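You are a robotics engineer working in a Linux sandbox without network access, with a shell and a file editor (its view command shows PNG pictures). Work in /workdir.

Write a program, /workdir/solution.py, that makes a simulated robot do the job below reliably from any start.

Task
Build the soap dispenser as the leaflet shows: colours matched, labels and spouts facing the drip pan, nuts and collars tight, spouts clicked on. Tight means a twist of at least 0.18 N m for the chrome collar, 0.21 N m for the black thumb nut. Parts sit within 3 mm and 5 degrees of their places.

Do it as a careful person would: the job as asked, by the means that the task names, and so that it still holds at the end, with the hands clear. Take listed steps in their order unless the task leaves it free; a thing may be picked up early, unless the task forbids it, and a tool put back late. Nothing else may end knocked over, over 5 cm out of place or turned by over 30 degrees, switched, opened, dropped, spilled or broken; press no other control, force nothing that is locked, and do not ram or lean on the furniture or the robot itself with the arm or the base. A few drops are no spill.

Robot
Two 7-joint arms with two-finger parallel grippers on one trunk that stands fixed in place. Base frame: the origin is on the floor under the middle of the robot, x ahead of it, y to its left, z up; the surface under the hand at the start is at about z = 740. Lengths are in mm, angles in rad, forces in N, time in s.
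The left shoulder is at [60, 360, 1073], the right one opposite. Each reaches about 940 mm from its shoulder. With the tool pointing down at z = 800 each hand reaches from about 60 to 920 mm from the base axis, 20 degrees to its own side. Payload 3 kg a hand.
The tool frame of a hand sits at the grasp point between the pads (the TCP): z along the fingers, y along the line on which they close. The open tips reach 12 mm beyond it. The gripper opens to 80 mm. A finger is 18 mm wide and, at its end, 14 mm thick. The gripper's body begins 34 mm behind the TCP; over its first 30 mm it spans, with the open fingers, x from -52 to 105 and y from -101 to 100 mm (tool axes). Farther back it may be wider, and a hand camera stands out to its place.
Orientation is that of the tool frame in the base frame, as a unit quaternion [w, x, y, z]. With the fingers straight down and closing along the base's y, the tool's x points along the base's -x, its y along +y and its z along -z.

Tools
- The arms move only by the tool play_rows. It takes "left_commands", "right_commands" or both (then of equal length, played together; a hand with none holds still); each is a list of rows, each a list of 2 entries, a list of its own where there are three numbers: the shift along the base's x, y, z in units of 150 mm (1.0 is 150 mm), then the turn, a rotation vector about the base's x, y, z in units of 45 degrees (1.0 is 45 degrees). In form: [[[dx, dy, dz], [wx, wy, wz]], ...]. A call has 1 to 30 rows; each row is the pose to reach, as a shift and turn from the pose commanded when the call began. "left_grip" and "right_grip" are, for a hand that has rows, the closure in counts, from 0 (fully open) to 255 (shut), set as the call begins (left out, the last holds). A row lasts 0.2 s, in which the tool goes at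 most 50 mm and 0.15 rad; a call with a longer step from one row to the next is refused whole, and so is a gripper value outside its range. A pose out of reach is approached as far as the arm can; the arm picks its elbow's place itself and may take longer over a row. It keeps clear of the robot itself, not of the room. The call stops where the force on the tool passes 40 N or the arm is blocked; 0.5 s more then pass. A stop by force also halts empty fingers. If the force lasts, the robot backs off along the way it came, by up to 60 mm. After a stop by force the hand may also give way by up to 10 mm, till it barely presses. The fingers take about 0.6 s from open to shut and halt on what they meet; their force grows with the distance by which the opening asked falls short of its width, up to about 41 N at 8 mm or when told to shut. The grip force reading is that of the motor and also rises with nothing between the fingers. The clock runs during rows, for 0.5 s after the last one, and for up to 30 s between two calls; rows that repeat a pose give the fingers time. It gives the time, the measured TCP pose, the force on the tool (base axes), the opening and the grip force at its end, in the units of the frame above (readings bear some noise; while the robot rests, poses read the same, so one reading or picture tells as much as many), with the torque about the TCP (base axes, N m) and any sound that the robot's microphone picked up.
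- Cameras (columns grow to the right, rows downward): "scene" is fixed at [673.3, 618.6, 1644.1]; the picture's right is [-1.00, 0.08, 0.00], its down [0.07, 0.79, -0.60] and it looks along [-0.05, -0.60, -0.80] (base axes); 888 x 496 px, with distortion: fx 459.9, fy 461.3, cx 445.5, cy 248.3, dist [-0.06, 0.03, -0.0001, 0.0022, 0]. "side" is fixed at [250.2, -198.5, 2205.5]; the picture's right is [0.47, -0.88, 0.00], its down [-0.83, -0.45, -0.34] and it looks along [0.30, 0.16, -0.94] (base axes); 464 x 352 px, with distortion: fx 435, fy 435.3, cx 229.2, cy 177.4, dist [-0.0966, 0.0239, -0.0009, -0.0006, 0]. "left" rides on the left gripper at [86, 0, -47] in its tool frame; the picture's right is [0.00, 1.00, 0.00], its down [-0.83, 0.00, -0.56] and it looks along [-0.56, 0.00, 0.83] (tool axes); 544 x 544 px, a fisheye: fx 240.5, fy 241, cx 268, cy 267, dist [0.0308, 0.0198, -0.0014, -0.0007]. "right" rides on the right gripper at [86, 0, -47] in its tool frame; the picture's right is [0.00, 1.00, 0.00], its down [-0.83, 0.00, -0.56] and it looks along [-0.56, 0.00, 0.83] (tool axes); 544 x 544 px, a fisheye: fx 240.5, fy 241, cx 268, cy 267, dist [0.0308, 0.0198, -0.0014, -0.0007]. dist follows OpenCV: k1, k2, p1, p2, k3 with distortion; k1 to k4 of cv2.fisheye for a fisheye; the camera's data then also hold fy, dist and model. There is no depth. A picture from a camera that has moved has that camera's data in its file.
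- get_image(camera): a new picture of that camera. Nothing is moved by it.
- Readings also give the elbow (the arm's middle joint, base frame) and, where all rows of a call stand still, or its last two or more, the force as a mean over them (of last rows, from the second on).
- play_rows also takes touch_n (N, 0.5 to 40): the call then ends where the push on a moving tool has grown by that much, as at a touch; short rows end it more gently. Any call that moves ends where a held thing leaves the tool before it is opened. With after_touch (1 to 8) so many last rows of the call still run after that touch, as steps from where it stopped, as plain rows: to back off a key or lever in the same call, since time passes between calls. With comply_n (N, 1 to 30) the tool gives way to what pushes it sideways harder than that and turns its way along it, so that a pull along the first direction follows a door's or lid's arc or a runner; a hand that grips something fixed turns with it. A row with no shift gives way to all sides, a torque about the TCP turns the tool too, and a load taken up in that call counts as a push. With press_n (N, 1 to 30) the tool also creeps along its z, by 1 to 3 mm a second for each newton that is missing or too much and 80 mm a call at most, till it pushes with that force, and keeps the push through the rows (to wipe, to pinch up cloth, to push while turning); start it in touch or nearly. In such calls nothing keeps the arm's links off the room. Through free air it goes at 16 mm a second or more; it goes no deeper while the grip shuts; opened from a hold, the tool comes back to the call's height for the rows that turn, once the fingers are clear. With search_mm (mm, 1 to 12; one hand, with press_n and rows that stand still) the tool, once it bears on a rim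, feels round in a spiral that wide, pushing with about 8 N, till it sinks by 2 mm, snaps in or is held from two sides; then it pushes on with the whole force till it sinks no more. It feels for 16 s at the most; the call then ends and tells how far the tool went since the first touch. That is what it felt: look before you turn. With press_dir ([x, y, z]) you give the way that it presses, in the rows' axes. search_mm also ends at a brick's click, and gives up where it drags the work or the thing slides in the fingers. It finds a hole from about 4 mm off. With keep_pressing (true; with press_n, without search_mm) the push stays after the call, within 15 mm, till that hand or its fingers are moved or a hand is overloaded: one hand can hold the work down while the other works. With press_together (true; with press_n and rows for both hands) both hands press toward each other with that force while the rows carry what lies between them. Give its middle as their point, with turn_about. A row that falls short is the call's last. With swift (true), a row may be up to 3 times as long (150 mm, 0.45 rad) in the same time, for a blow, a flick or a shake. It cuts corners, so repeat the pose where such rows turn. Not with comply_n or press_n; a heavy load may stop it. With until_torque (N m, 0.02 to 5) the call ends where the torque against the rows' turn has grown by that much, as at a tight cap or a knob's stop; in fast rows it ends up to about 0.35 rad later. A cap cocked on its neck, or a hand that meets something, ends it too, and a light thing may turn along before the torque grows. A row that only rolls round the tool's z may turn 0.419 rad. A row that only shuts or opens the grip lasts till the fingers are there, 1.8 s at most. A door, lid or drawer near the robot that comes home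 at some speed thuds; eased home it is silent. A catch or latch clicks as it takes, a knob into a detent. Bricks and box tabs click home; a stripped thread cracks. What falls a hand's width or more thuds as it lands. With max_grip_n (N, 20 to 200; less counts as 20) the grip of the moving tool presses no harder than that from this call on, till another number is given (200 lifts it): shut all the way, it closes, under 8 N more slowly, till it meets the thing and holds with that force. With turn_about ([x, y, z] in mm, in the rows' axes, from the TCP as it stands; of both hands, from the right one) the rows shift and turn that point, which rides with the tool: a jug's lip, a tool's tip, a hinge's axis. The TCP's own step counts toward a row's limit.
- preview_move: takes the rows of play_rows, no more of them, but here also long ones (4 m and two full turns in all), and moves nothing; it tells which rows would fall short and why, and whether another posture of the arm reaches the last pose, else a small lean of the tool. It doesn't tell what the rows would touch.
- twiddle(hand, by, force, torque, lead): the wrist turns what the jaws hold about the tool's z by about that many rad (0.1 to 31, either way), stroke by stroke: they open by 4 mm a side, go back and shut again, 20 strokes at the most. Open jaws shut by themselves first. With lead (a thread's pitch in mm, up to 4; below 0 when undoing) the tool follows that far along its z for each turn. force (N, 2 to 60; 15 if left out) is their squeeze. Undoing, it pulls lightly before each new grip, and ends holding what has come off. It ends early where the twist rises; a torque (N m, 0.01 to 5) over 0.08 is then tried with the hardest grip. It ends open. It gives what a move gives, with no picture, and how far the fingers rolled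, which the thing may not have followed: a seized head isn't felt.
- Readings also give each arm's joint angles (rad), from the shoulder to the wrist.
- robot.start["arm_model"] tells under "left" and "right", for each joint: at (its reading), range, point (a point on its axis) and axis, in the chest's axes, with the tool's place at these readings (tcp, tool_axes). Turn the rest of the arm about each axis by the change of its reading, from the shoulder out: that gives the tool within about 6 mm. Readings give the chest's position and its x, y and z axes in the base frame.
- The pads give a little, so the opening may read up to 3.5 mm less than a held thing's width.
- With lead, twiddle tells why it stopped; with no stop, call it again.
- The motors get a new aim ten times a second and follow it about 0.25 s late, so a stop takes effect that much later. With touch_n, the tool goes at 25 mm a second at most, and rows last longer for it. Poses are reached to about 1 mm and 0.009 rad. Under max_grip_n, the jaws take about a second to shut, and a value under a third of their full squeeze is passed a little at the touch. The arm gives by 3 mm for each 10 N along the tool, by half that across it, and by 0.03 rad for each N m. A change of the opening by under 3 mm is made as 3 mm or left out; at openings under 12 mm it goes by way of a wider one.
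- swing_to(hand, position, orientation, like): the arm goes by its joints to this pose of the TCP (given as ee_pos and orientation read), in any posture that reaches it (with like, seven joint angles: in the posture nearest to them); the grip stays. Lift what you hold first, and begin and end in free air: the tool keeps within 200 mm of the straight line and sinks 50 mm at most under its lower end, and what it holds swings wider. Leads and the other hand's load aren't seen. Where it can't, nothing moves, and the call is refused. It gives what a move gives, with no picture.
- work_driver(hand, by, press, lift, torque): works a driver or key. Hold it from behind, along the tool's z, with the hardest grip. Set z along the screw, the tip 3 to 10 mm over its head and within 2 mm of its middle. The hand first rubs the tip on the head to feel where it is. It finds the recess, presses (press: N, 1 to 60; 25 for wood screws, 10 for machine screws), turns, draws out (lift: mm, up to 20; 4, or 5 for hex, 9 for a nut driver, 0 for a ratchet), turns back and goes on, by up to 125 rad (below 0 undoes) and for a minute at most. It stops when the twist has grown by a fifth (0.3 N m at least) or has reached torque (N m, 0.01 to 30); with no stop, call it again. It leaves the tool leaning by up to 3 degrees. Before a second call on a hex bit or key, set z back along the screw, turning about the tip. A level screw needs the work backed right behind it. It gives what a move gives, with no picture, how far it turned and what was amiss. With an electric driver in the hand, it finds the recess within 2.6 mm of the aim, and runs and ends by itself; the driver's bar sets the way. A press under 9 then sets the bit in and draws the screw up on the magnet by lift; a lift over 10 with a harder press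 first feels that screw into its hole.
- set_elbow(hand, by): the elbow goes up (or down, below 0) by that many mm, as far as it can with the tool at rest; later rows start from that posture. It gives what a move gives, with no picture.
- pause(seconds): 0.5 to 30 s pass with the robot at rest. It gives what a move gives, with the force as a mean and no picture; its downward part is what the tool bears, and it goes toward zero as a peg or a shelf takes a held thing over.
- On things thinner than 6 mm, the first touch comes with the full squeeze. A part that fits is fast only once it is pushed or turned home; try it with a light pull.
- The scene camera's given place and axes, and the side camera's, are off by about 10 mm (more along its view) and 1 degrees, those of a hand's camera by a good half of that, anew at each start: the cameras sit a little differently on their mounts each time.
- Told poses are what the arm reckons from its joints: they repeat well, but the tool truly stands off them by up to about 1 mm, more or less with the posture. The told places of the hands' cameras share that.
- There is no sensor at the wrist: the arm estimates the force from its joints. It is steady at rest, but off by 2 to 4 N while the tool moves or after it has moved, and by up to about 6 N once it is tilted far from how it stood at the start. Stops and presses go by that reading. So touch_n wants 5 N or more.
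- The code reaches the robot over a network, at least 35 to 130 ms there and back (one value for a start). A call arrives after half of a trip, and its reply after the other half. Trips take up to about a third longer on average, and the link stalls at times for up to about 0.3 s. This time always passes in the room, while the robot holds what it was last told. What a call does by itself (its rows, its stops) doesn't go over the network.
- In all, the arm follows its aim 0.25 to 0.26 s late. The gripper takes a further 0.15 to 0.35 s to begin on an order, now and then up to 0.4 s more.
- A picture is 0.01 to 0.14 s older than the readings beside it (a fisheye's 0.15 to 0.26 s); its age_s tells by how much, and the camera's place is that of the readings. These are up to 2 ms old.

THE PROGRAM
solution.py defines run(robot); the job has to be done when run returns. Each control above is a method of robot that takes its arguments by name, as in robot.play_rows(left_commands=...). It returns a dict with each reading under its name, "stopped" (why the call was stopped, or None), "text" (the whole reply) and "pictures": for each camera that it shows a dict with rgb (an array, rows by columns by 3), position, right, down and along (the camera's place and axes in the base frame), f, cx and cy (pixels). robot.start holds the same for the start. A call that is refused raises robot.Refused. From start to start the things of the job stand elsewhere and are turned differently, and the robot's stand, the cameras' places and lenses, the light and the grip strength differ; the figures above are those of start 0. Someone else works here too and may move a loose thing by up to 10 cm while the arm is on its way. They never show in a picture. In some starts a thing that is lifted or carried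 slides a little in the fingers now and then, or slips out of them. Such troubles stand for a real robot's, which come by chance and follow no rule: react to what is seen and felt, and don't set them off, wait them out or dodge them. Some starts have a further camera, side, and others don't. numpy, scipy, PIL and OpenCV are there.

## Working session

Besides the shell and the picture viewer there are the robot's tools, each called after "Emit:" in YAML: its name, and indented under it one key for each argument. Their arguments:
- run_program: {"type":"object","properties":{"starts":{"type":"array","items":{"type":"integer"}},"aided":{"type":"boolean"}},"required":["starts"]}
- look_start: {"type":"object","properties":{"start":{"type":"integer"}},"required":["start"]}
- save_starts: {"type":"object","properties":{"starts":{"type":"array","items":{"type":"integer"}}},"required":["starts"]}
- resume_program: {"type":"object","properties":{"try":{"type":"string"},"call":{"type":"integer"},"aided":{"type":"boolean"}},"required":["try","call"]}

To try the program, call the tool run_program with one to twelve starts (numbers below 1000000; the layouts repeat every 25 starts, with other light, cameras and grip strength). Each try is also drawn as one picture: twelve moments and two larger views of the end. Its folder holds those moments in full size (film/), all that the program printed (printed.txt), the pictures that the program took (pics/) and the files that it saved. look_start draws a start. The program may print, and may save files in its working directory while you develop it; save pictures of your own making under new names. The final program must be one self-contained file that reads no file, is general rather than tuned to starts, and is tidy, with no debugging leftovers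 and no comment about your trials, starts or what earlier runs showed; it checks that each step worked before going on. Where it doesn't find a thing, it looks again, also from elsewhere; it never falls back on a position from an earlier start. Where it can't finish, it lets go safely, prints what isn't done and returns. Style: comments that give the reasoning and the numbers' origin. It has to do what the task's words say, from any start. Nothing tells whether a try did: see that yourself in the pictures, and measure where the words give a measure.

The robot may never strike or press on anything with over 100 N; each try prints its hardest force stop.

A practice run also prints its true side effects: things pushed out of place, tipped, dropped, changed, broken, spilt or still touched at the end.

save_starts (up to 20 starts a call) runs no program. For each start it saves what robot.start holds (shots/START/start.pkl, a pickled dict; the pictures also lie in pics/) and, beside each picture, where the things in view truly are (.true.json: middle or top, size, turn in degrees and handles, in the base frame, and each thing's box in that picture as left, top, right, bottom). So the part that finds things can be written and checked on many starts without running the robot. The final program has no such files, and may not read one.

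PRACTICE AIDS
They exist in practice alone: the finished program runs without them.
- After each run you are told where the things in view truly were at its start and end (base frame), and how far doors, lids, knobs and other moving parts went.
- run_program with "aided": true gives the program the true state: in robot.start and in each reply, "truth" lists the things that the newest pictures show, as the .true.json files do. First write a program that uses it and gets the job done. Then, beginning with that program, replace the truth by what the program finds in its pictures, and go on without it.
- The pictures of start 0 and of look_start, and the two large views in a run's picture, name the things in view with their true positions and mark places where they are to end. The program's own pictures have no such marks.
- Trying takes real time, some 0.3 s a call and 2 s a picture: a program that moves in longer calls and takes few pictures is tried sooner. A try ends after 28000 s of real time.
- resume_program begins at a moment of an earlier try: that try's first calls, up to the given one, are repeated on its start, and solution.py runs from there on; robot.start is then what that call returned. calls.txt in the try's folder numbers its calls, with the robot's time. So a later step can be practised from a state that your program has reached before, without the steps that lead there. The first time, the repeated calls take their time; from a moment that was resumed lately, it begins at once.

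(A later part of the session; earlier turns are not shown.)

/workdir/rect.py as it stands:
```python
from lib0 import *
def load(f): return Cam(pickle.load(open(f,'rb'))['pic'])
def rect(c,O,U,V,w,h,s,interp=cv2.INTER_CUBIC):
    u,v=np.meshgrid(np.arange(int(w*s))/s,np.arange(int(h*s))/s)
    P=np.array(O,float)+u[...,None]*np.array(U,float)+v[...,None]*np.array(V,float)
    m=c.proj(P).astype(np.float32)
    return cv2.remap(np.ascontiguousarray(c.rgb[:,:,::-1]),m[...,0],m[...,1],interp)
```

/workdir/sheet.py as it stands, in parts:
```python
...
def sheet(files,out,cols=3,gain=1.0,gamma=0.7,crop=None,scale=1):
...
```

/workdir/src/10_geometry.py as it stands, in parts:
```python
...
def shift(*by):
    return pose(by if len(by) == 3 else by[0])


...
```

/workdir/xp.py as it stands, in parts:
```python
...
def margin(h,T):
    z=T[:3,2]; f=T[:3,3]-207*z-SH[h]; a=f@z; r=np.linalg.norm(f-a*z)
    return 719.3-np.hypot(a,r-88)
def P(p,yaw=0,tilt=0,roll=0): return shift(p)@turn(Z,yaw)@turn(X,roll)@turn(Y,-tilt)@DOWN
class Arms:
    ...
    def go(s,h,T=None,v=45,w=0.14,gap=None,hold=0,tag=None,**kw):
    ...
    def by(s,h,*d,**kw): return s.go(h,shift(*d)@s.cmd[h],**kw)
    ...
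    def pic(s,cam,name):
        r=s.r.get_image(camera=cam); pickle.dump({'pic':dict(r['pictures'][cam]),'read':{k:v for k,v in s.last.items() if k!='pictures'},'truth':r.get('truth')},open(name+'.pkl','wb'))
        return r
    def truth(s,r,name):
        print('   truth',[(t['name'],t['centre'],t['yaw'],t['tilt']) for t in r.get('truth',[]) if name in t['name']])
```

```bash
cd /workdir; cat xp.py; cat e4.py; cat vis0.py; cat tr.py; cat sheet.py; cat tl.py
```

```text
import pickle,time
SH={'left':np.array([60,360,1073.]),'right':np.array([60,-360,1073.])}
DOWN=turn(Y,180)
def margin(h,T):
    z=T[:3,2]; f=T[:3,3]-207*z-SH[h]; a=f@z; r=np.linalg.norm(f-a*z)
    return 719.3-np.hypot(a,r-88)
def P(p,yaw=0,tilt=0,roll=0): return shift(p)@turn(Z,yaw)@turn(X,roll)@turn(Y,-tilt)@DOWN
class Arms:
    def __init__(s,robot):
        s.r=robot; s.last=robot.start; s.cmd={h:s.pose(h) for h in SH}
    def pose(s,h):
        q=s.last[h+'_orientation']; return pose(s.last[h+'_ee_pos'],Rotation.from_quat([*q[1:],q[0]]).as_matrix())
    def say(s,h,tag=''):
        L=s.last; T=s.pose(h)
        extra={k:v for k,v in L.items() if not k.startswith(('left_','right_','chest','truth','pictures','text')) and 'joints allow' not in k and v is not None and not k.startswith('stopped in')}; extra={k:str(v)[:70] for k,v in extra.items()}
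        print(tag,h[0],T[:3,3].round(1),'d',(T[:3,3]-s.cmd[h][:3,3]).round(1),'F',L[h+'_wrist_force'],'M',L[h+'_ft_torque'],'gap',L[h+'_finger_gap'],L[h+'_finger_force'],extra)
    def go(s,h,T=None,v=45,w=0.14,gap=None,hold=0,tag=None,**kw):
        T=s.cmd[h] if T is None else T
        if margin(h,T)<2: print('UNREACHABLE',margin(h,T)); raise SystemExit
        while True:
            C=s.cmd[h]; dp=T[:3,3]-C[:3,3]; rv=rotation_vector(T@inverse(C)); n=max(1,int(np.ceil(max(np.linalg.norm(dp)/v,np.linalg.norm(rv)/w)))); m=min(n,30-hold)
            rows=[[(dp*k/n/150).tolist(),(rv*k/n/(np.pi/4)).tolist()] for k in range(1,m+1)]
            if m==n: rows+=[rows[-1]]*hold
            a={h+'_commands':rows}
            if gap is not None: a[h+'_grip']=int(round(255*(1-gap/80)))
            s.last=s.r.play_rows(**a,**kw)
            s.cmd[h]=pose(C[:3,3]+dp*m/n,Rotation.from_rotvec(rv*m/n).as_matrix()@C[:3,:3])
            odd=s.last['stopped'] or 'short' in s.last['text'] or 'press_n' in kw or 'comply_n' in kw
            if odd or (tag and m==n): s.say(h,tag or '')
            if odd: s.cmd[h]=s.pose(h); return s.last
            if m==n: return s.last
    def by(s,h,*d,**kw): return s.go(h,shift(*d)@s.cmd[h],**kw)
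    def over(s,h,T,z=900,**kw):
        C=s.cmd[h]; z=max(z,T[2,3])
        if C[2,3]<z: s.by(h,0,0,z-C[2,3])
        s.go(h,shift(0,0,z-T[2,3])@T,**kw)
    def pic(s,cam,name):
        r=s.r.get_image(camera=cam); pickle.dump({'pic':dict(r['pictures'][cam]),'read':{k:v for k,v in s.last.items() if k!='pictures'},'truth':r.get('truth')},open(name+'.pkl','wb'))
        return r
    def truth(s,r,name):
        print('   truth',[(t['name'],t['centre'],t['yaw'],t['tilt']) for t in r.get('truth',[]) if name in t['name']])
def run(robot):
    A=Arms(robot); R,L='right','left'; t0=time.time()
    A.go(R,P((520,-300,950)))
    def flask(h,p,yaw,til,q,qyaw,name):
        T=P(p,yaw,til); A.over(h,T,920,gap=45); A.go(h,T,v=20,tag='at'); A.go(h,gap=0,tag='shut')
        A.by(h,0,0,125,v=25,tag='lift'); A.truth(A.pic(h,name+'_held'),name)
        Q=P(q,qyaw,til); A.over(h,Q,980); A.go(h,shift(0,0,24)@Q,v=30,hold=1,tag='over'); A.truth(A.pic(h,name+'_over'),name)
        A.by(h,0,0,-30,v=3,touch_n=6,tag='down'); A.go(h,gap=45,tag='open'); A.by(h,0,0,60); A.truth(A.pic(h,name+'_set'),name)
    flask(L,(791,227.8,854),-23.5,20,(783,12.6,866),0,'green')
    flask(L,(853,295.8,854),0,20,(783,-59.4,866),0,'orange')
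    flask(L,(785,141.8,852),0,0,(610,-60,852),-171.3,'purple')
    A.over(L,P((560,300,980)),980)
    flask(R,(610,-60,852),0,0,(783,-131.6,864),0,'purple')
    print('wall',time.time()-t0)
    T=shift(871,-95.6,762.5)@P((0,0,0),90,22,-22)@shift(0,0,-3)
    A.over(R,T,960,gap=62); A.go(R,shift(0,0,40)@T,v=20); A.pic(R,'bar0'); A.go(R,T,v=10,hold=2,tag='at bar'); A.pic(R,'bar1')
    A.go(R,gap=0,tag='shut'); A.truth(A.pic(R,'bar2'),'bar'); A.by(R,0,0,30,v=10,hold=3,tag='lift'); A.truth(A.pic(R,'bar3'),'bar')
    robot.pause(seconds=10); A.go(R,tag='wait'); A.truth(A.pic(R,'bar4'),'bar')
    A.by(R,0,0,100,v=20,hold=3,tag='lift'); A.by(R,-88,0,0,v=20,hold=3,tag='over'); A.truth(A.pic(R,'bar5'),'bar')
    print('wall',time.time()-t0)
exec(open('/workdir/src/10_geometry.py').read())
import pickle,glob
class View:
    def __init__(s,p,fix=np.eye(4)):
        s.told=pose(p['position'],np.array([p['right'],p['down'],p['along']]).T)
        u,_,vt=np.linalg.svd(s.told[:3,:3]); s.told[:3,:3]=u@vt
        s.fix=fix; s.focal=np.array([p['f'],p['fy']]); s.centre=np.array([p['cx'],p['cy']]); s.k=np.array(p['dist'])
        s.rgb=p['rgb']; s.smooth=cv2.GaussianBlur(p['rgb'].astype(np.float32),(0,0),0.6)
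        m=np.zeros(s.rgb.shape[:2],np.uint8); cv2.circle(m,(268,267),285,1,-1); m[410:]=0; m[318:,90:200]=0; m[318:,340:480]=0; m[:4]=0;m[:,:4]=0;m[:,-4:]=0
        s.mask=m
    @property
    def T(s): return s.told@s.fix
    def project(s,P):
        c=place(inverse(s.T),P); r=np.hypot(c[...,0],c[...,1])+1e-9; t=np.arctan2(r,c[...,2]); t2=t*t;k=s.k
        return c[...,:2]*(t*(1+t2*(k[0]+t2*(k[1]+t2*(k[2]+t2*k[3]))))/r)[...,None]*s.focal+s.centre
    def rays(s,uv):
        q=(uv-s.centre)/s.focal; td=np.linalg.norm(q,axis=-1)+1e-12; t=td.copy();k=s.k
        for _ in range(8):
            t2=t*t; t=td/(1+t2*(k[0]+t2*(k[1]+t2*(k[2]+t2*k[3]))))
        return np.concatenate([q*(np.sin(t)/td)[...,None],np.cos(t)[...,None]],-1)@s.T[:3,:3].T
def sample(im,uv):
    uv=uv.astype(np.float32); return cv2.remap(im,uv[...,0],uv[...,1],cv2.INTER_LINEAR)
def match(v,shape,T,reach,others=None):
    eye=v.T[:3,3]; P,Tn,N,outl,idx=shape.contour(T,eye)
    uv=v.project(P); ok=sample(v.mask,uv[None])[0]>0
    S=shape.solids.at(T)
    if others is not None: S=S+others
    ok[ok]=~S.hide(P[ok],eye)
    P,Tn,N,outl,idx,uv=[a[ok] for a in (P,Tn,N,outl,idx,uv)]
    if len(P)==0: return None
    t=unit(v.project(P+.3*Tn)-uv); n=np.stack([-t[:,1],t[:,0]],1)
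    o=np.arange(-reach-1,reach+1.01,.5)
    prof=sum(sample(v.smooth,uv[:,None]+n[:,None]*o[:,None]+k*t[:,None]) for k in(-1.5,0,1.5))/3
    g=np.linalg.norm(prof[:,2:]-prof[:,:-2],axis=-1); oo=o[1:-1]
    peak=(g[:,1:-1]>=g[:,2:])&(g[:,1:-1]>g[:,:-2])
    sc=np.where(peak,np.minimum(g[:,1:-1],40)**.7*np.exp(-.5*(oo[1:-1]/(.6*reach))**2),0)
    j=sc.argmax(1)+1;i=np.arange(len(P)); a,b,c=g[i,j-1],g[i,j],g[i,j+1]
    d=oo[j]+.25*(a-c)/np.minimum(a-2*b+c,-1e-6)
    good=(sc.max(1)>0)&(b>3.5); d[~good]=0
    q=uv+n*d[:,None]; m=unit(np.cross(v.rays(q),v.rays(q+t*.5)))
    return dict(idx=idx[good],m=(m@v.T[:3,:3])[good],w=np.minimum(b/15,1)[good],q=q[good],n=len(P),uv=uv)
def LV(n,d='runs/004_start0/'):
    f=glob.glob(d+f'*{n:02d}_[rl].pkl')[0]; v=View(pickle.load(open(f,'rb'))['pic']); v.h=f[-5]; return v
def allpts(shape,T,eye,idx):
    P,_,_,_,i=shape.contour(T,eye); out=np.full((len(shape.edges),3),np.nan); out[i]=P; return out[idx]
def overlay(v,items,scale=4,pad=12,matches=None,gamma=.6):
    pts=[]
    for sh,T in items:
        m=match(v,sh,T,2)
        if m: pts.append(m['uv'])
    if not pts: return np.zeros((10,10,3),np.uint8)
    uv=np.concatenate(pts); lo=np.maximum(uv.min(0)-pad,0).astype(int); hi=np.minimum(uv.max(0)+pad,543).astype(int)
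    im=(255*(v.rgb[lo[1]:hi[1],lo[0]:hi[0],::-1]/255)**gamma).astype(np.uint8); im=cv2.resize(im,None,fx=scale,fy=scale,interpolation=cv2.INTER_CUBIC)
    for p in uv: cv2.circle(im,tuple((((p-lo+.5)*scale-.5)*16).astype(int)),16,(0,0,255),-1,cv2.LINE_AA,4)
    return im
def tile(ims,W=1600):
    rows=[];cur=[]
    for i in ims:
        i=i[:,:W]
        if sum(c.shape[1]+3 for c in cur)+i.shape[1]>W and cur: rows.append(cur);cur=[]
        cur.append(i)
    rows.append(cur); out=[]
    for r in rows:
        h=max(i.shape[0] for i in r); x=np.hstack([cv2.copyMakeBorder(i,0,h-i.shape[0]+3,0,3,0) for i in r]); out.append(cv2.copyMakeBorder(x,0,0,0,max(0,W+3-x.shape[1]),0)[:,:W+3])
    return np.vstack(out)
def bundle(views,objs,he,free_he=(),reaches=(5,4,3,2.5,2,2,1.5,1.5),verbose=True):
    """objs: dict(build,dims,free,T,dof,views). Fits dims, poses, hand-eye."""
    for reach in reaches:
        for v in views.values(): v.fix=he[v.h]
        M=[]
        for k,o in enumerate(objs):
            sh=o['build'](**o['dims'])
            for n in o['views']:
                m=match(views[n],sh,o['T'],reach)
                if m and len(m['idx']): M.append((k,n,m))
        keys=[('he',h,i) for h in free_he for i in range(6)]+[('T',k,i) for k,o in enumerate(objs) for i in o['dof']]+[('d',k,n) for k,o in enumerate(objs) for n in o['free']]
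        def state(x):
            hs={h:np.zeros(6) for h in he}; ts=[np.zeros(6) for o in objs]; ds=[dict(o['dims']) for o in objs]
            for (a,k,i),val in zip(keys,x):
                if a=='he': hs[k][i]=val*(1 if i<3 else .01)
                elif a=='T': ts[k][i]=val*(1 if i<3 else .01)
                else: ds[k][i]+=val
            return {h:he[h]@screw(hs[h]) for h in he},[about(o['T'][:3,3],screw(t))@o['T'] for o,t in zip(objs,ts)],ds
        cache={}
        def res(x):
            H,Ts,ds=state(x); out=[]
            for k,n,m in M:
                key=(k,tuple(ds[k].values()))
                if key not in cache: cache[key]=objs[k]['build'](**ds[k])
                C=views[n].told@H[views[n].h]; P=allpts(cache[key],Ts[k],C[:3,3],m['idx'])
                out.append(np.nan_to_num((unit(place(inverse(C),P))*m['m']).sum(1)*240))
            return np.concatenate(out)
        x=np.zeros(len(keys)); r=res(x); J=np.stack([(res(np.eye(len(x))[i]*1e-4)-r)/1e-4 for i in range(len(x))],1); J[abs(J)>50]=0
        w0=np.concatenate([m['w'] for _,_,m in M])
        for _ in range(6):
            e=r+J@x; w=w0/(1+(e/(reach*.25))**2)**2; Hs=J.T@(J*w[:,None])+np.eye(len(x))*.3; x=-np.linalg.solve(Hs,J.T@(w*r))
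        H,Ts,ds=state(x); he.update(H)
        for o,T,d in zip(objs,Ts,ds): o['T']=T;o['dims']=d
    for v in views.values(): v.fix=he[v.h]
    if verbose:
        print('median',np.median(abs(e)).round(2),len(e))
        for h in free_he: print('he',h,he[h][:3,3].round(2),np.degrees(rotation_vector(he[h])).round(2))
        for o in objs: print(o['build'].__name__,o['T'][:3,3].round(2),np.degrees(rotation_vector(o['T'])).round(2),{k:round(float(o['dims'][k]),2) for k in o['free']})
import json,glob,pickle,numpy as np
def truth(i):
    d={}
    for f in glob.glob(f'shots/{i}/pics/*.true.json'):
        for t in json.load(open(f))['things']:
            d[(t['name'],tuple(t['centre']))]=t
    return sorted(d.values(),key=lambda t:t['name'])
if __name__=='__main__':
  names=set()
  for i in range(25):
    T=truth(i)
    s=pickle.load(open(f'shots/{i}/start.pkl','rb'))
    bar=[t for t in T if 'bar' in t['name']]
    print(i,list(s['pictures']),s['left_ee_pos'],s['right_ee_pos'],'bar',[(b['centre'],b['yaw']) for b in bar],len(T),'tilted:',[(t['name'],t['tilt'],t['centre'][2]) for t in T if t['tilt']>0])
    names|={(t['name'],tuple(t['size'])) for t in T}
  print(sorted(names))
import sys,glob,os
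from rect import *
def sheet(files,out,cols=3,gain=1.0,gamma=0.7,crop=None,scale=1):
    ims=[]
    for f in files:
        im=cv2.imread(f) if f.endswith('png') else load(f).rgb[:,:,::-1].copy()
        if crop: im=im[crop[1]:crop[3],crop[0]:crop[2]]
        im=(255*np.clip(im/255*gain,0,1)**gamma).astype(np.uint8)
        if scale!=1: im=cv2.resize(im,None,fx=scale,fy=scale,interpolation=cv2.INTER_CUBIC)
        cv2.putText(im,os.path.basename(f)[:-4],(5,20),0,0.6,(0,255,255),2); ims.append(im)
    while len(ims)%cols: ims.append(ims[0]*0)
    cv2.imwrite(out,np.vstack([np.hstack(ims[i:i+cols]) for i in range(0,len(ims),cols)]))
from vis0 import *
def q2R(q): return Rotation.from_quat([q[1],q[2],q[3],q[0]]).as_matrix()
def plane(v,F,ax,val,r1,r2,s,step=10,gamma=.6):
    o=[i for i in range(3) if i!=ax]
    a,b=np.meshgrid(r1[0]+np.arange(int((r1[1]-r1[0])*s))/s,r2[1]-np.arange(int((r2[1]-r2[0])*s))/s)
    P=np.zeros(a.shape+(3,));P[...,ax]=val;P[...,o[0]]=a;P[...,o[1]]=b
    uv=v.project(place(F,P)).astype(np.float32); im=cv2.remap(np.ascontiguousarray(v.rgb[:,:,::-1]),uv[...,0],uv[...,1],cv2.INTER_CUBIC)
    im=(255*(im/255)**gamma).astype(np.uint8); ov=im.copy()
    for a in range(int(np.ceil(r1[0]/step))*step,int(r1[1]),step):
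        cv2.line(ov,(int((a-r1[0])*s),0),(int((a-r1[0])*s),9999),(0,255,255),1); cv2.putText(im,str(a),(int((a-r1[0])*s),12),0,.4,(0,0,255))
    for a in range(int(np.ceil(r2[0]/step))*step,int(r2[1]),step):
        cv2.line(ov,(0,int((r2[1]-a)*s)),(9999,int((r2[1]-a)*s)),(0,255,255),1); cv2.putText(im,str(a),(0,int((r2[1]-a)*s)),0,.4,(0,0,255))
    return cv2.addWeighted(im,.85,ov,.15,0)
```

View /workdir/start0/pics/000_scene.png

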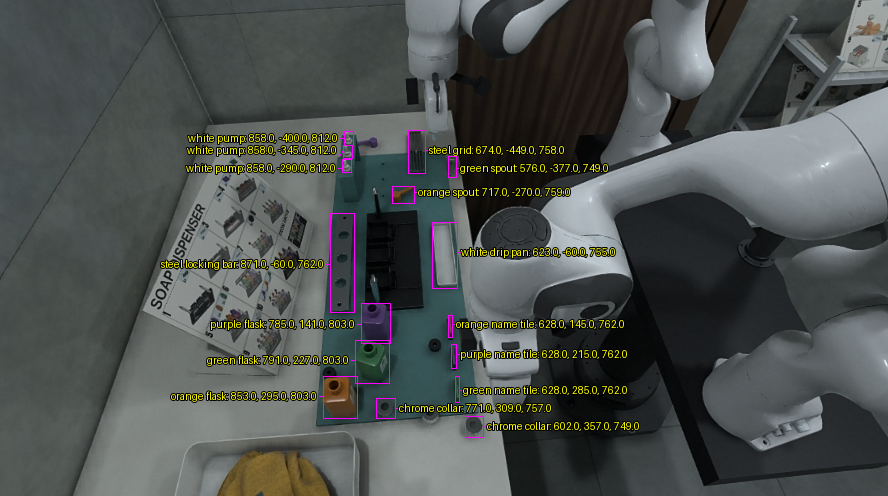

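```bash
cd /workdir; ls runs/004_start0 runs/005_start0 runs/006_start0; cat meas1.py; cat meas2.py; cat runs/006_start0/printed.txt | tail -30
```

```text
runs/004_start0:
base00_r.pkl
base01_r.pkl
base02_r.pkl
base03_r.pkl
base04_r.pkl
base05_r.pkl
base06_r.pkl
base07_r.pkl
calls.txt
film
film.png
hand-90.pkl
hand0.pkl
hand45.pkl
hand90.pkl
l22_l.pkl
l23_l.pkl
l24_l.pkl
l25_l.pkl
l26_l.pkl
l27_l.pkl
l28_l.pkl
l29_l.pkl
l30_l.pkl
l31_l.pkl
l32_l.pkl
pics
printed.txt
pump08_r.pkl
pump09_r.pkl
pump10_r.pkl
r11_r.pkl
r12_r.pkl
r13_r.pkl
r14_r.pkl
r15_r.pkl
r16_r.pkl
r17_r.pkl
r18_r.pkl
r19_r.pkl
r20_r.pkl
r21_r.pkl
solution.py

runs/005_start0:
calls.txt
film
film.png
fing_0_l.pkl
fing_0_r.pkl
fing_30_l.pkl
fing_30_r.pkl
fing_55_l.pkl
fing_55_r.pkl
fing_80_l.pkl
fing_80_r.pkl
fing_8_l.pkl
fing_8_r.pkl
grid_held.pkl
grid_over.pkl
grid_set.pkl
pan_held.pkl
pan_over.pkl
pan_set.pkl
pics
printed.txt
solution.py
tile_held146.pkl
tile_held216.pkl
tile_held286.pkl
tile_over146.pkl
tile_over216.pkl
tile_over286.pkl
tile_set146.pkl
tile_set216.pkl
tile_set286.pkl

runs/006_start0:
bar0.pkl
bar1.pkl
bar2.pkl
bar3.pkl
bar4.pkl
bar5.pkl
calls.txt
film
film.png
green_held.pkl
green_over.pkl
green_set.pkl
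orange_held.pkl
orange_over.pkl
orange_set.pkl
pics
printed.txt
purple_held.pkl
purple_over.pkl
purple_set.pkl
solution.py
from vis0 import *
he={h:screw(np.load(f'he0_{h}.npy')) for h in 'rl'}
V={n:LV(n) for n in range(33)}
def base(x0,x1,w,t,fil,py,pr,ph,sr,sh,pitch,pin,pout,pz):
    s=Shape(5); s.box((x0,-w,-t),(x1,w,0),fil,crease=False)
    for y in(-py,py):
        s.spacing=4; s.cylinder(pr,0,ph,centre=(0,y),ends=(1,)); s.spacing=2; s.cylinder(sr,ph,sh,.5,centre=(0,y),ends=(1,))
    s.spacing=5
    for y in(-pitch,0,pitch):
        for k in range(4):
            F=shift(0,y,0)@turn(Z,90*k); s.block((pin,-pout,0),(pout,pout,pz),frame=F)
            s.line(*place(F,[(pin,-pin,pz),(pin,pin,pz)]),-F[:3,0],Z); s.line(*place(F,[(pout,-pout,pz),(pout,pout,pz)]),F[:3,0],Z)
            s.line(*place(F,[(pin,-pin,0),(pin,pin,0)]),-F[:3,0],-F[:3,0]+Z*.01)
    return s
def mat(a,b,t):
    s=Shape(8); s.box((-a,-b,-t),(a,b,0),0,foot=False); return s
def bar(a,b,t,pitch,hr,py,sr,fil):
    s=Shape(4); s.box((-a,-b,0),(a,b,t),fil); s.spacing=2.5
    for y in(-pitch,0,pitch): s.ring(hr,t,1,-1,centre=(0,y))
    for y in(-py,py): s.ring(sr,t,1,-1,centre=(0,y))
    return s
def pan(a,b,h,a0,b0,wall):
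    s=Shape(4); s.block((-a0,-b0,0),(a0,b0,h-1))
    for k,(u,v,u0,v0) in enumerate([(a,b,a0,b0),(b,a,b0,a0)]*2):
        F=turn(Z,90*k); o=F[:3,0]; nn=unit(o*h-Z*(u-u0))
        s.line(*place(F,[(u,-v+5,h),(u,v-5,h)]),nn,Z); s.line(*place(F,[(u0,-v0+5,0),(u0,v0-5,0)]),nn,-Z)
        s.line(*place(F,[(u-wall,-v+5,h),(u-wall,v-5,h)]),-o,Z)
    return s
O=[dict(build=base,dims=dict(x0=-101,x1=31,w=145,t=10,fil=1,py=129,pr=8,ph=92,sr=4,sh=110,pitch=68,pin=25,pout=27.5,pz=16),free='x0 x1 w py pr ph sr sh pitch pin pout pz'.split(),T=shift(783,-60,757),dof=[0,1,2,5],views=list(range(8))+[8,9,11,12,19,22,25]),
 dict(build=mat,dims=dict(a=155,b=390,t=8),free=['a','b'],T=shift(742,-57,748),dof=[0,1,2,5],views=list(range(33))),
 dict(build=bar,dims=dict(a=21,b=145,t=5,pitch=68,hr=13.5,py=129,sr=5,fil=.3),free='a b pitch hr py sr'.split(),T=shift(871,-60,760),dof=[0,1,2,5],views=list(range(11))+[22]),
 dict(build=pan,dims=dict(a=23.5,b=95,h=14,a0=22,b0=93.5,wall=2.5),free='a b a0 b0 wall'.split(),T=shift(623,-60,748),dof=[0,1,2,5],views=[0,1,2,3,4,5,19,20,21,22]),
]
for v in V.values(): v.fix=he[v.h]
bundle(V,O,he,'rl',(6,6,5,4,4,3,2.5,2,2,1.5,1.5))
pickle.dump(he,open('he0.pkl','wb'))
it=[(o['build'](**o['dims']),o['T']) for o in O]
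cv2.imwrite('v/a.png',tile([overlay(V[n],[it[0],it[2],it[3]],3,gamma=.45) for n in (4,6)]))
from vis0 import *
he=pickle.load(open('he0.pkl','rb'))
V={n:LV(n) for n in range(33)}
for v in V.values(): v.fix=he[v.h]
def pan(a,b,h,fil):
    s=Shape(4); s.box((-a,-b,0),(a,b,h),fil,crease=False); return s
def grid(a,b,h,bw,tw,tl,th,eb):
    s=Shape(4)
    for k in range(5):
        c=-a+bw/2+k*(2*a-bw)/4; s.box((c-bw/2,-b+eb,0),(c+bw/2,b-eb,h),foot=k in(0,4))
    s.spacing=2
    s.box((-a,-b,0),(a,-b+eb,h));s.box((-a,b-eb,0),(a,b,h)); s.box((-tw,-tl,h),(tw,tl,th),foot=False)
    return s
def flask(a,h,fil,nr,nh,ir,lw,l0,l1):
    s=Shape(3); s.box((-a,-a,0),(a,a,h),fil,crease=False); s.spacing=2; s.cylinder(nr,h,nh,.7,ends=(1,)); s.ring(ir,nh,1,-1)
    c=[(-a-.01,-lw,l0),(-a-.01,lw,l0),(-a-.01,lw,l1),(-a-.01,-lw,l1)]
    for i in range(4): s.line(c[i],c[(i+1)%4],-X,-X)
    return s
def tile_(a,b,h):
    s=Shape(2); s.box((-a,-b,0),(a,b,h),.5,crease=False,foot=False); s.block((-5,-25,0),(5,25,8)); return s
def spout(r,h,fil,aw,at,al,az,ang,hr):
    s=Shape(2); s.cylinder(r,0,h,fil); s.ring(hr,0,-1,-1)
    s.box((-al,-aw,-at),(0,aw,at),.5,shift(0,0,az)@turn(Y,-ang)); return s
def collar(r,h,hr):
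    s=Shape(2); s.cylinder(r,0,h,0,ends=(1,),sides=False); s.ring(hr,h,1,-1); return s
def nut(r,h,hr):
    s=Shape(2); s.cylinder(r,0,h,.5); s.ring(hr,h,1,-1); return s
def pump(sr,sh,hr,hh,fr,fh,br,bh,tr):
    s=Shape(1.5); s.cylinder(sr,hh,sh,.5,ends=(1,)); s.cylinder(hr,fh,hh,.5,ends=(1,)); s.cylinder(fr,0,fh,.3); s.block((-15,-90,-5),(15,90,-.1)); s.spacing=3; s.cylinder(br,-bh,-6,ends=()); s.cylinder(tr,-90,-32,ends=(-1,)); return s
def rack(a,b,h,t):
    s=Shape(4); s.box((-a,-b,h-t),(a,b,h)); s.box((-a,-b,0),(a,-b+t,h-t));s.box((-a,b-t,0),(a,b,h-t)); return s
fd=dict(a=24,h=91,fil=4,nr=12,nh=111,ir=8.5,lw=15,l0=25,l1=68)
sd=dict(r=12,h=23,fil=1,aw=3.5,at=3,al=58,az=20,ang=8,hr=4.5)
O=[dict(build=pan,dims=dict(a=23.5,b=95,h=14,fil=1),free='a b h'.split(),T=shift(623,-60,748),dof=[0,1,2,5],views=[0,1,2,3,4,5,19,20,21,22]),
 dict(build=grid,dims=dict(a=19.5,b=91,h=7,bw=3,tw=2,tl=12,th=20,eb=4),free='a b h bw tw tl th eb'.split(),T=shift(673.5,-449,747.5)@turn(Z,1),dof=[0,1,2,5],views=[11,13,14,15,16,17,18]),
 dict(build=flask,dims=dict(fd),free=list(fd),T=shift(853,295,748),dof=[0,1,2,5],views=[22,23,24,25]),
 dict(build=flask,dims=dict(fd),free=list(fd),T=shift(791,227,748)@turn(Z,-24),dof=[0,1,2,5],views=[22,23,24,25]),
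 dict(build=flask,dims=dict(fd),free=list(fd)[:6],T=shift(785,141,748)@turn(Z,172),dof=[0,1,2,5],views=[0,4,6,22,23,25]),
 dict(build=tile_,dims=dict(a=2,b=22,h=28),free=['a','b'],T=shift(628,215,748),dof=[0,1,2,4,5],views=[26,27,28,29,31,32]),
 dict(build=spout,dims=dict(sd),free=list(sd)[:-1],T=shift(735,-258,748)@turn(Z,33),dof=[0,1,2,5],views=[2,6,7,8,11,12,13,14]),
 dict(build=spout,dims=dict(sd),free=list(sd),T=shift(582,-402,752)@turn(Z,-104)@turn(Y,-10)@turn(X,90),dof=range(6),views=[13,14,15,16,17,18]),
 dict(build=collar,dims=dict(r=16,h=18,hr=7.5),free=['r','hr'],T=shift(602,357,740),dof=[0,1,2],views=[22,26,27,29,30,31]),
 dict(build=collar,dims=dict(r=16,h=18,hr=7.5),free=['r','hr'],T=shift(771,309,748),dof=[0,1,2],views=[22,23,24,25,31]),
 dict(build=nut,dims=dict(r=13,h=14,hr=4),free=['r','h','hr'],T=shift(664,186,748),dof=[0,1,2],views=[22,25,26,27,28,29,31,32]),
 dict(build=pump,dims=dict(sr=4,sh=31,hr=7,hh=11,fr=12,fh=2,br=7.5,bh=26,tr=2.5),free='sr sh hr hh fr fh br tr'.split(),T=shift(858,-345,842),dof=[0,1,2],views=[7,8,9,10]),
 dict(build=rack,dims=dict(a=17,b=82,h=94,t=4),free='a b h t'.split(),T=shift(858,-345,748),dof=[0,1],views=[0,1,7,8,9,10,12]),
]
bundle(V,O,he,'',(6,6,5,4,4,3,2.5,2,2,1.5,1.5))
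it=[(o['build'](**o['dims']),o['T']) for o in O]
cv2.imwrite('v/a.png',tile([overlay(V[n],[it[k]],s) for k,n,s in [(0,19,2),(1,13,3),(2,24,2.5),(3,23,3),(5,27,3),(6,12,4),(7,16,3),(7,18,3),(8,30,4),(10,32,4),(11,9,3),(12,9,2)]]))
at l [785.1 142.  852.5] d [0.1 0.2 0.5] F [-0.4, 1.4, 0.7] M [0.05, -0.07, -0.15] gap 45.1 0.1 {'t': '37.5'}
shut l [784.9 142.  851.9] d [-0.1  0.2 -0.1] F [-0.3, 1.5, 0.3] M [0.04, -0.09, -0.15] gap 23.0 41.3 {'t': '38.7'}
lift l [784.7 142.3 977.2] d [-0.3  0.5  0.2] F [-1.8, 0.1, -0.5] M [0.16, -0.17, 0.0] gap 23.0 40.8 {'t': '40.3'}
   truth [('purple flask', [785.0, 142.0, 929.0], 82.0, 0), ('purple name tile', [628.0, 215.0, 762.0], -90.0, 0)]
over l [610.1 -59.6 876. ] d [0.1 0.4 0. ] F [-2.1, 2.5, 0.4] M [-0.02, -0.35, -0.05] gap 23.0 41.1 {'t': '47.8'}
   truth [('purple flask', [610.0, -59.0, 828.0], -89.0, 0), ('purple name tile', [628.0, 215.0, 762.0], -90.0, 0)]
down l [610.4 -59.9 865.8] d [ 0.4  0.1 19.8] F [-0.2, 1.0, 0.7] M [0.08, 0.03, 0.09] gap 23.0 40.7 {'stopped': 'stopped in row 6 (left hand): the force on the tool changed by as much', 't': '49.7'}
open l [610.4 -59.9 865.8] d [0. 0. 0.] F [-0.3, 0.8, 0.1] M [0.09, 0.02, 0.09] gap 45.1 0.0 {'t': '50.9'}
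   truth [('purple flask', [669.0, -57.0, 785.0], -92.0, 92), ('purple name tile', [628.0, 215.0, 762.0], -90.0, 0)]
at r [610.  -59.8 852.4] d [0.  0.2 0.4] F [-1.1, 0.6, 1.0] M [-0.05, -0.05, -0.05] gap 45.1 0.0 {'t': '62.8'}
shut r [609.9 -59.8 852.3] d [-0.1  0.2  0.3] F [-1.1, 0.5, 1.0] M [-0.04, -0.06, -0.04] gap 0.0 30.3 {'t': '64.8'}
lift r [609.5 -59.7 976.8] d [-0.5  0.3 -0.2] F [-1.6, 0.8, 0.8] M [-0.02, -0.07, 0.02] gap 0.0 29.3 {'t': '66.4'}
   truth [('purple flask', [669.0, -57.0, 785.0], -92.0, 92), ('purple name tile', [628.0, 215.0, 762.0], -90.0, 0)]
over r [ 782.5 -131.5  888.1] d [-0.5  0.1  0.1] F [-0.3, 1.1, 1.8] M [-0.03, -0.18, -0.03] gap 0.0 29.8 {'t': '70.5'}
   truth [('purple flask', [669.0, -57.0, 785.0], -92.0, 92), ('purple name tile', [628.0, 215.0, 762.0], -90.0, 0)]
down r [ 782.5 -131.5  858.5] d [-0.5  0.1  0.5] F [-0.4, 0.5, 1.4] M [-0.1, -0.16, 0.02] gap 0.0 29.9 {'t': '73.2'}
open r [ 782.5 -131.5  858.5] d [-0.5  0.1  0.5] F [-0.4, 0.5, 1.4] M [-0.1, -0.16, 0.02] gap 44.5 0.1 {'t': '74.6'}
   truth [('purple flask', [669.0, -57.0, 785.0], -92.0, 92), ('purple name tile', [628.0, 215.0, 762.0], -90.0, 0)]
wall 150.8213562965393
at bar r [870.2 -97.3 778.4] d [ 0.2 -0.6 13.3] F [-2.8, 2.6, 20.2] M [-0.41, 1.71, -0.31] gap 61.8 0.1 {'t': '84.0'}
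shut r [870.  -97.4 778.4] d [ 0.  -0.7 13.3] F [-4.6, 2.0, 2.1] M [-0.29, -0.04, -0.33] gap 0.0 0.0 {'stopped': 'stopped in row 1 (right hand): the force on the tool passed its limit ', 't': '85.7', 'stops so far': '1, the hardest at 40 N'}
   truth [('steel locking bar', [891.0, -59.0, 762.0], -81.0, 3)]
lift r [870.6 -97.7 808.5] d [ 0.6 -0.3  0.1] F [-3.5, 2.0, 0.4] M [-0.31, -0.26, -0.29] gap 0.0 0.2 {'t': '87.5', 'stops so far': '1, the hardest at 40 N'}
   truth [('steel locking bar', [892.0, -59.0, 760.0], -82.0, 25)]
wait r [870.6 -97.7 808.4] d [ 0.6 -0.3  0. ] F [-3.5, 2.0, 0.3] M [-0.32, -0.25, -0.26] gap 0.0 0.0 {'t': '99.0', 'stops so far': '1, the hardest at 40 N'}
   truth [('steel locking bar', [892.0, -59.0, 760.0], -82.0, 25)]
lift r [870.6 -98.  908.2] d [ 0.6 -0.6 -0.2] F [-2.3, 3.4, -0.9] M [-0.29, -0.16, -0.21] gap 0.0 0.0 {'t': '101.3', 'stops so far': '1, the hardest at 40 N'}
over r [782.8 -97.9 908.1] d [ 0.8 -0.5 -0.3] F [-1.1, 3.6, 0.4] M [-0.53, 0.05, -0.17] gap 0.0 0.1 {'t': '103.5', 'stops so far': '1, the hardest at 40 N'}
   truth [('steel locking bar', [892.0, -59.0, 760.0], -82.0, 25)]
wall 195.17196226119995
```

```bash
cd /workdir; cat > q.py <<'E'
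exec(open('src/10_geometry.py').read()); exec(open('xp.py').read())
from tr import truth
for y0 in (-160,-110,-60,-10,40):
    for h,off in (('right',-36),('right',-113),('left',36),('left',113)):
        best=[t for t in range(0,50) if margin(h,P((871,y0+off,768),0,t))>=4]
        print(y0,h,off,best[:1],end=' | ')
    print()
print(P((0,0,0),0,20).round(2))
for i in range(25):
    T=truth(i); print(i,[t['centre'][1] for t in T if 'bar' in t['name']],end='; ')
E
python q.py
```

```text
-160 right -36 [10] | -160 right -113 [6] | -160 left 36 [] | -160 left 113 [] | 
-110 right -36 [15] | -110 right -113 [9] | -110 left 36 [] | -110 left 113 [47] | 
-60 right -36 [21] | -60 right -113 [12] | -60 left 36 [] | -60 left 113 [29] | 
-10 right -36 [30] | -10 right -113 [17] | -10 left 36 [36] | -10 left 113 [20] | 
40 right -36 [] | 40 right -113 [25] | 40 left 36 [24] | 40 left 113 [14] | 
[[-0.94  0.    0.34  0.  ]
 [ 0.    1.    0.    0.  ]
 [-0.34  0.   -0.94  0.  ]
 [ 0.    0.    0.    1.  ]]
0 [-60.0]; 1 [-60.0]; 2 [-60.0]; 3 [-60.0]; 4 [-60.0]; 5 [-60.0]; 6 [-60.0]; 7 [-10.0]; 8 [-60.0]; 9 [-10.0]; 10 [-10.0]; 11 [-60.0]; 12 [-110.0]; 13 [-10.0]; 14 [-60.0]; 15 [-110.0]; 16 [-60.0]; 17 [-60.0]; 18 [-110.0]; 19 [-160.0]; 20 [40.0]; 21 [-60.0]; 22 [40.0]; 23 [-60.0]; 24 [-10.0]; 
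```

```bash
cd /workdir; python -c "
from sheet import *
sheet(['runs/006_start0/bar0.pkl','runs/005_start0/fing_55_r.pkl','runs/004_start0/base06_r.pkl','runs/004_start0/hand0.pkl','runs/004_start0/hand90.pkl','runs/004_start0/hand45.pkl'],'v/a.png',3)"
```

```text
(no output)
```

View /workdir/v/a.png

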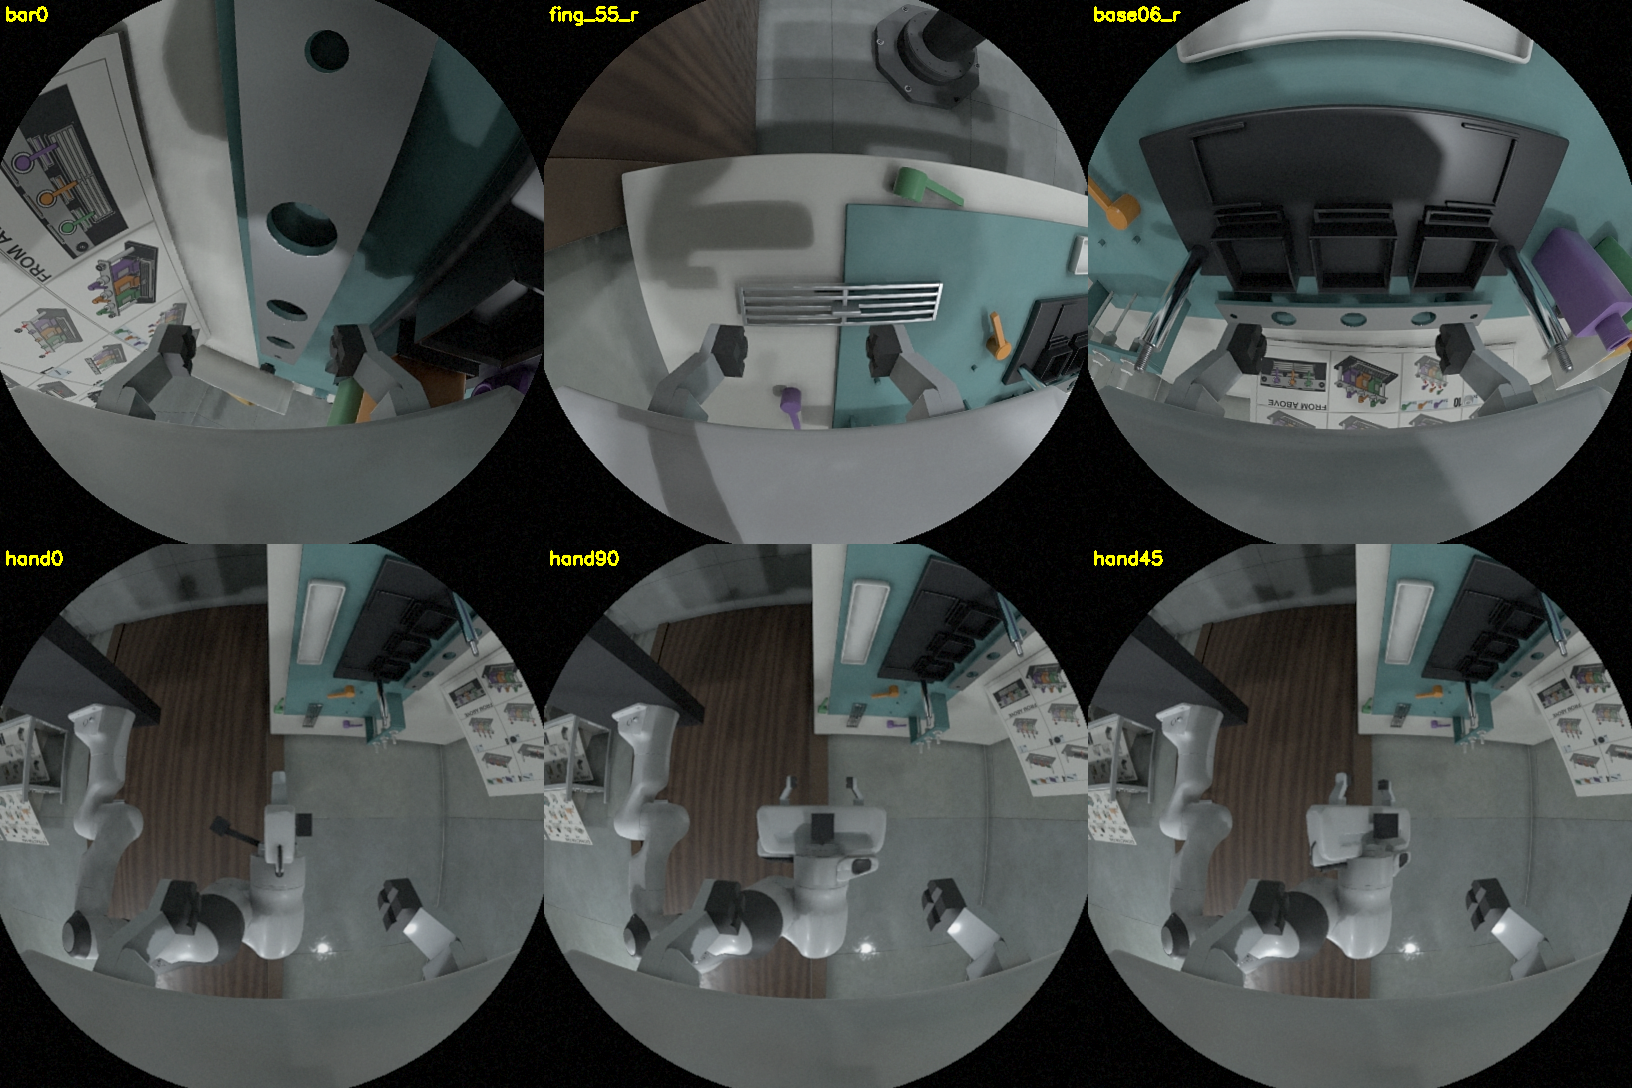

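```bash
cd /workdir; cat > e5.py <<'E'
def run(robot):
    A=Arms(robot); t0=time.time(); print('begin',t0)
    y0=[t for t in robot.start['truth'] if 'bar' in t['name']][0]['centre'][1]
    h,off,til,gap={-60:('right',-36,21,58),-110:('right',-36,15,58),-10:('right',-36,30,58),40:('left',116,14,68)}[y0]
    s=1 if h=='right' else -1
    o='left' if h=='right' else 'right'
    A.go(o,P((480,s*420,1000)))
    A.go(h,P((600,-s*250,1000),s*90,0)); A.go(h,P((640,y0+off,980),s*179,0))
    # the middle of the fingertips ends 1.5 mm above the underside's level
    T=shift(871,y0+off+.5,760)@P((0,0,0),180,-til)@shift(0,0,-12)
    T=shift(1.5*np.tan(np.radians(til)),0,0)@T
    A.go(h,shift(0,0,0)@T@shift(0,0,-130),gap=gap); A.pic(h,'b0'); A.go(h,T@shift(0,0,-14),v=30,hold=2,tag='near'); A.pic(h,'b1')
    A.go(h,T,v=2,touch_n=6,tag='in'); A.truth(A.pic(h,'b2'),'bar')
    A.go(h,gap=0,tag='shut'); A.truth(A.pic(h,'b3'),'bar')
    A.go(h,A.cmd[h]@shift(0,0,-30),v=10,hold=3,tag='lift'); A.truth(A.pic(h,'b4'),'bar')
    A.go(h,A.cmd[h]@shift(0,0,-120),v=25); A.by(h,-180,0,0,v=30,hold=3,tag='carried'); A.truth(A.pic(h,'b5'),'bar')
    print('wall',time.time()-t0,time.time())
E
cat src/10_geometry.py xp.py e5.py > solution.py
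```

```text
(no output)
```

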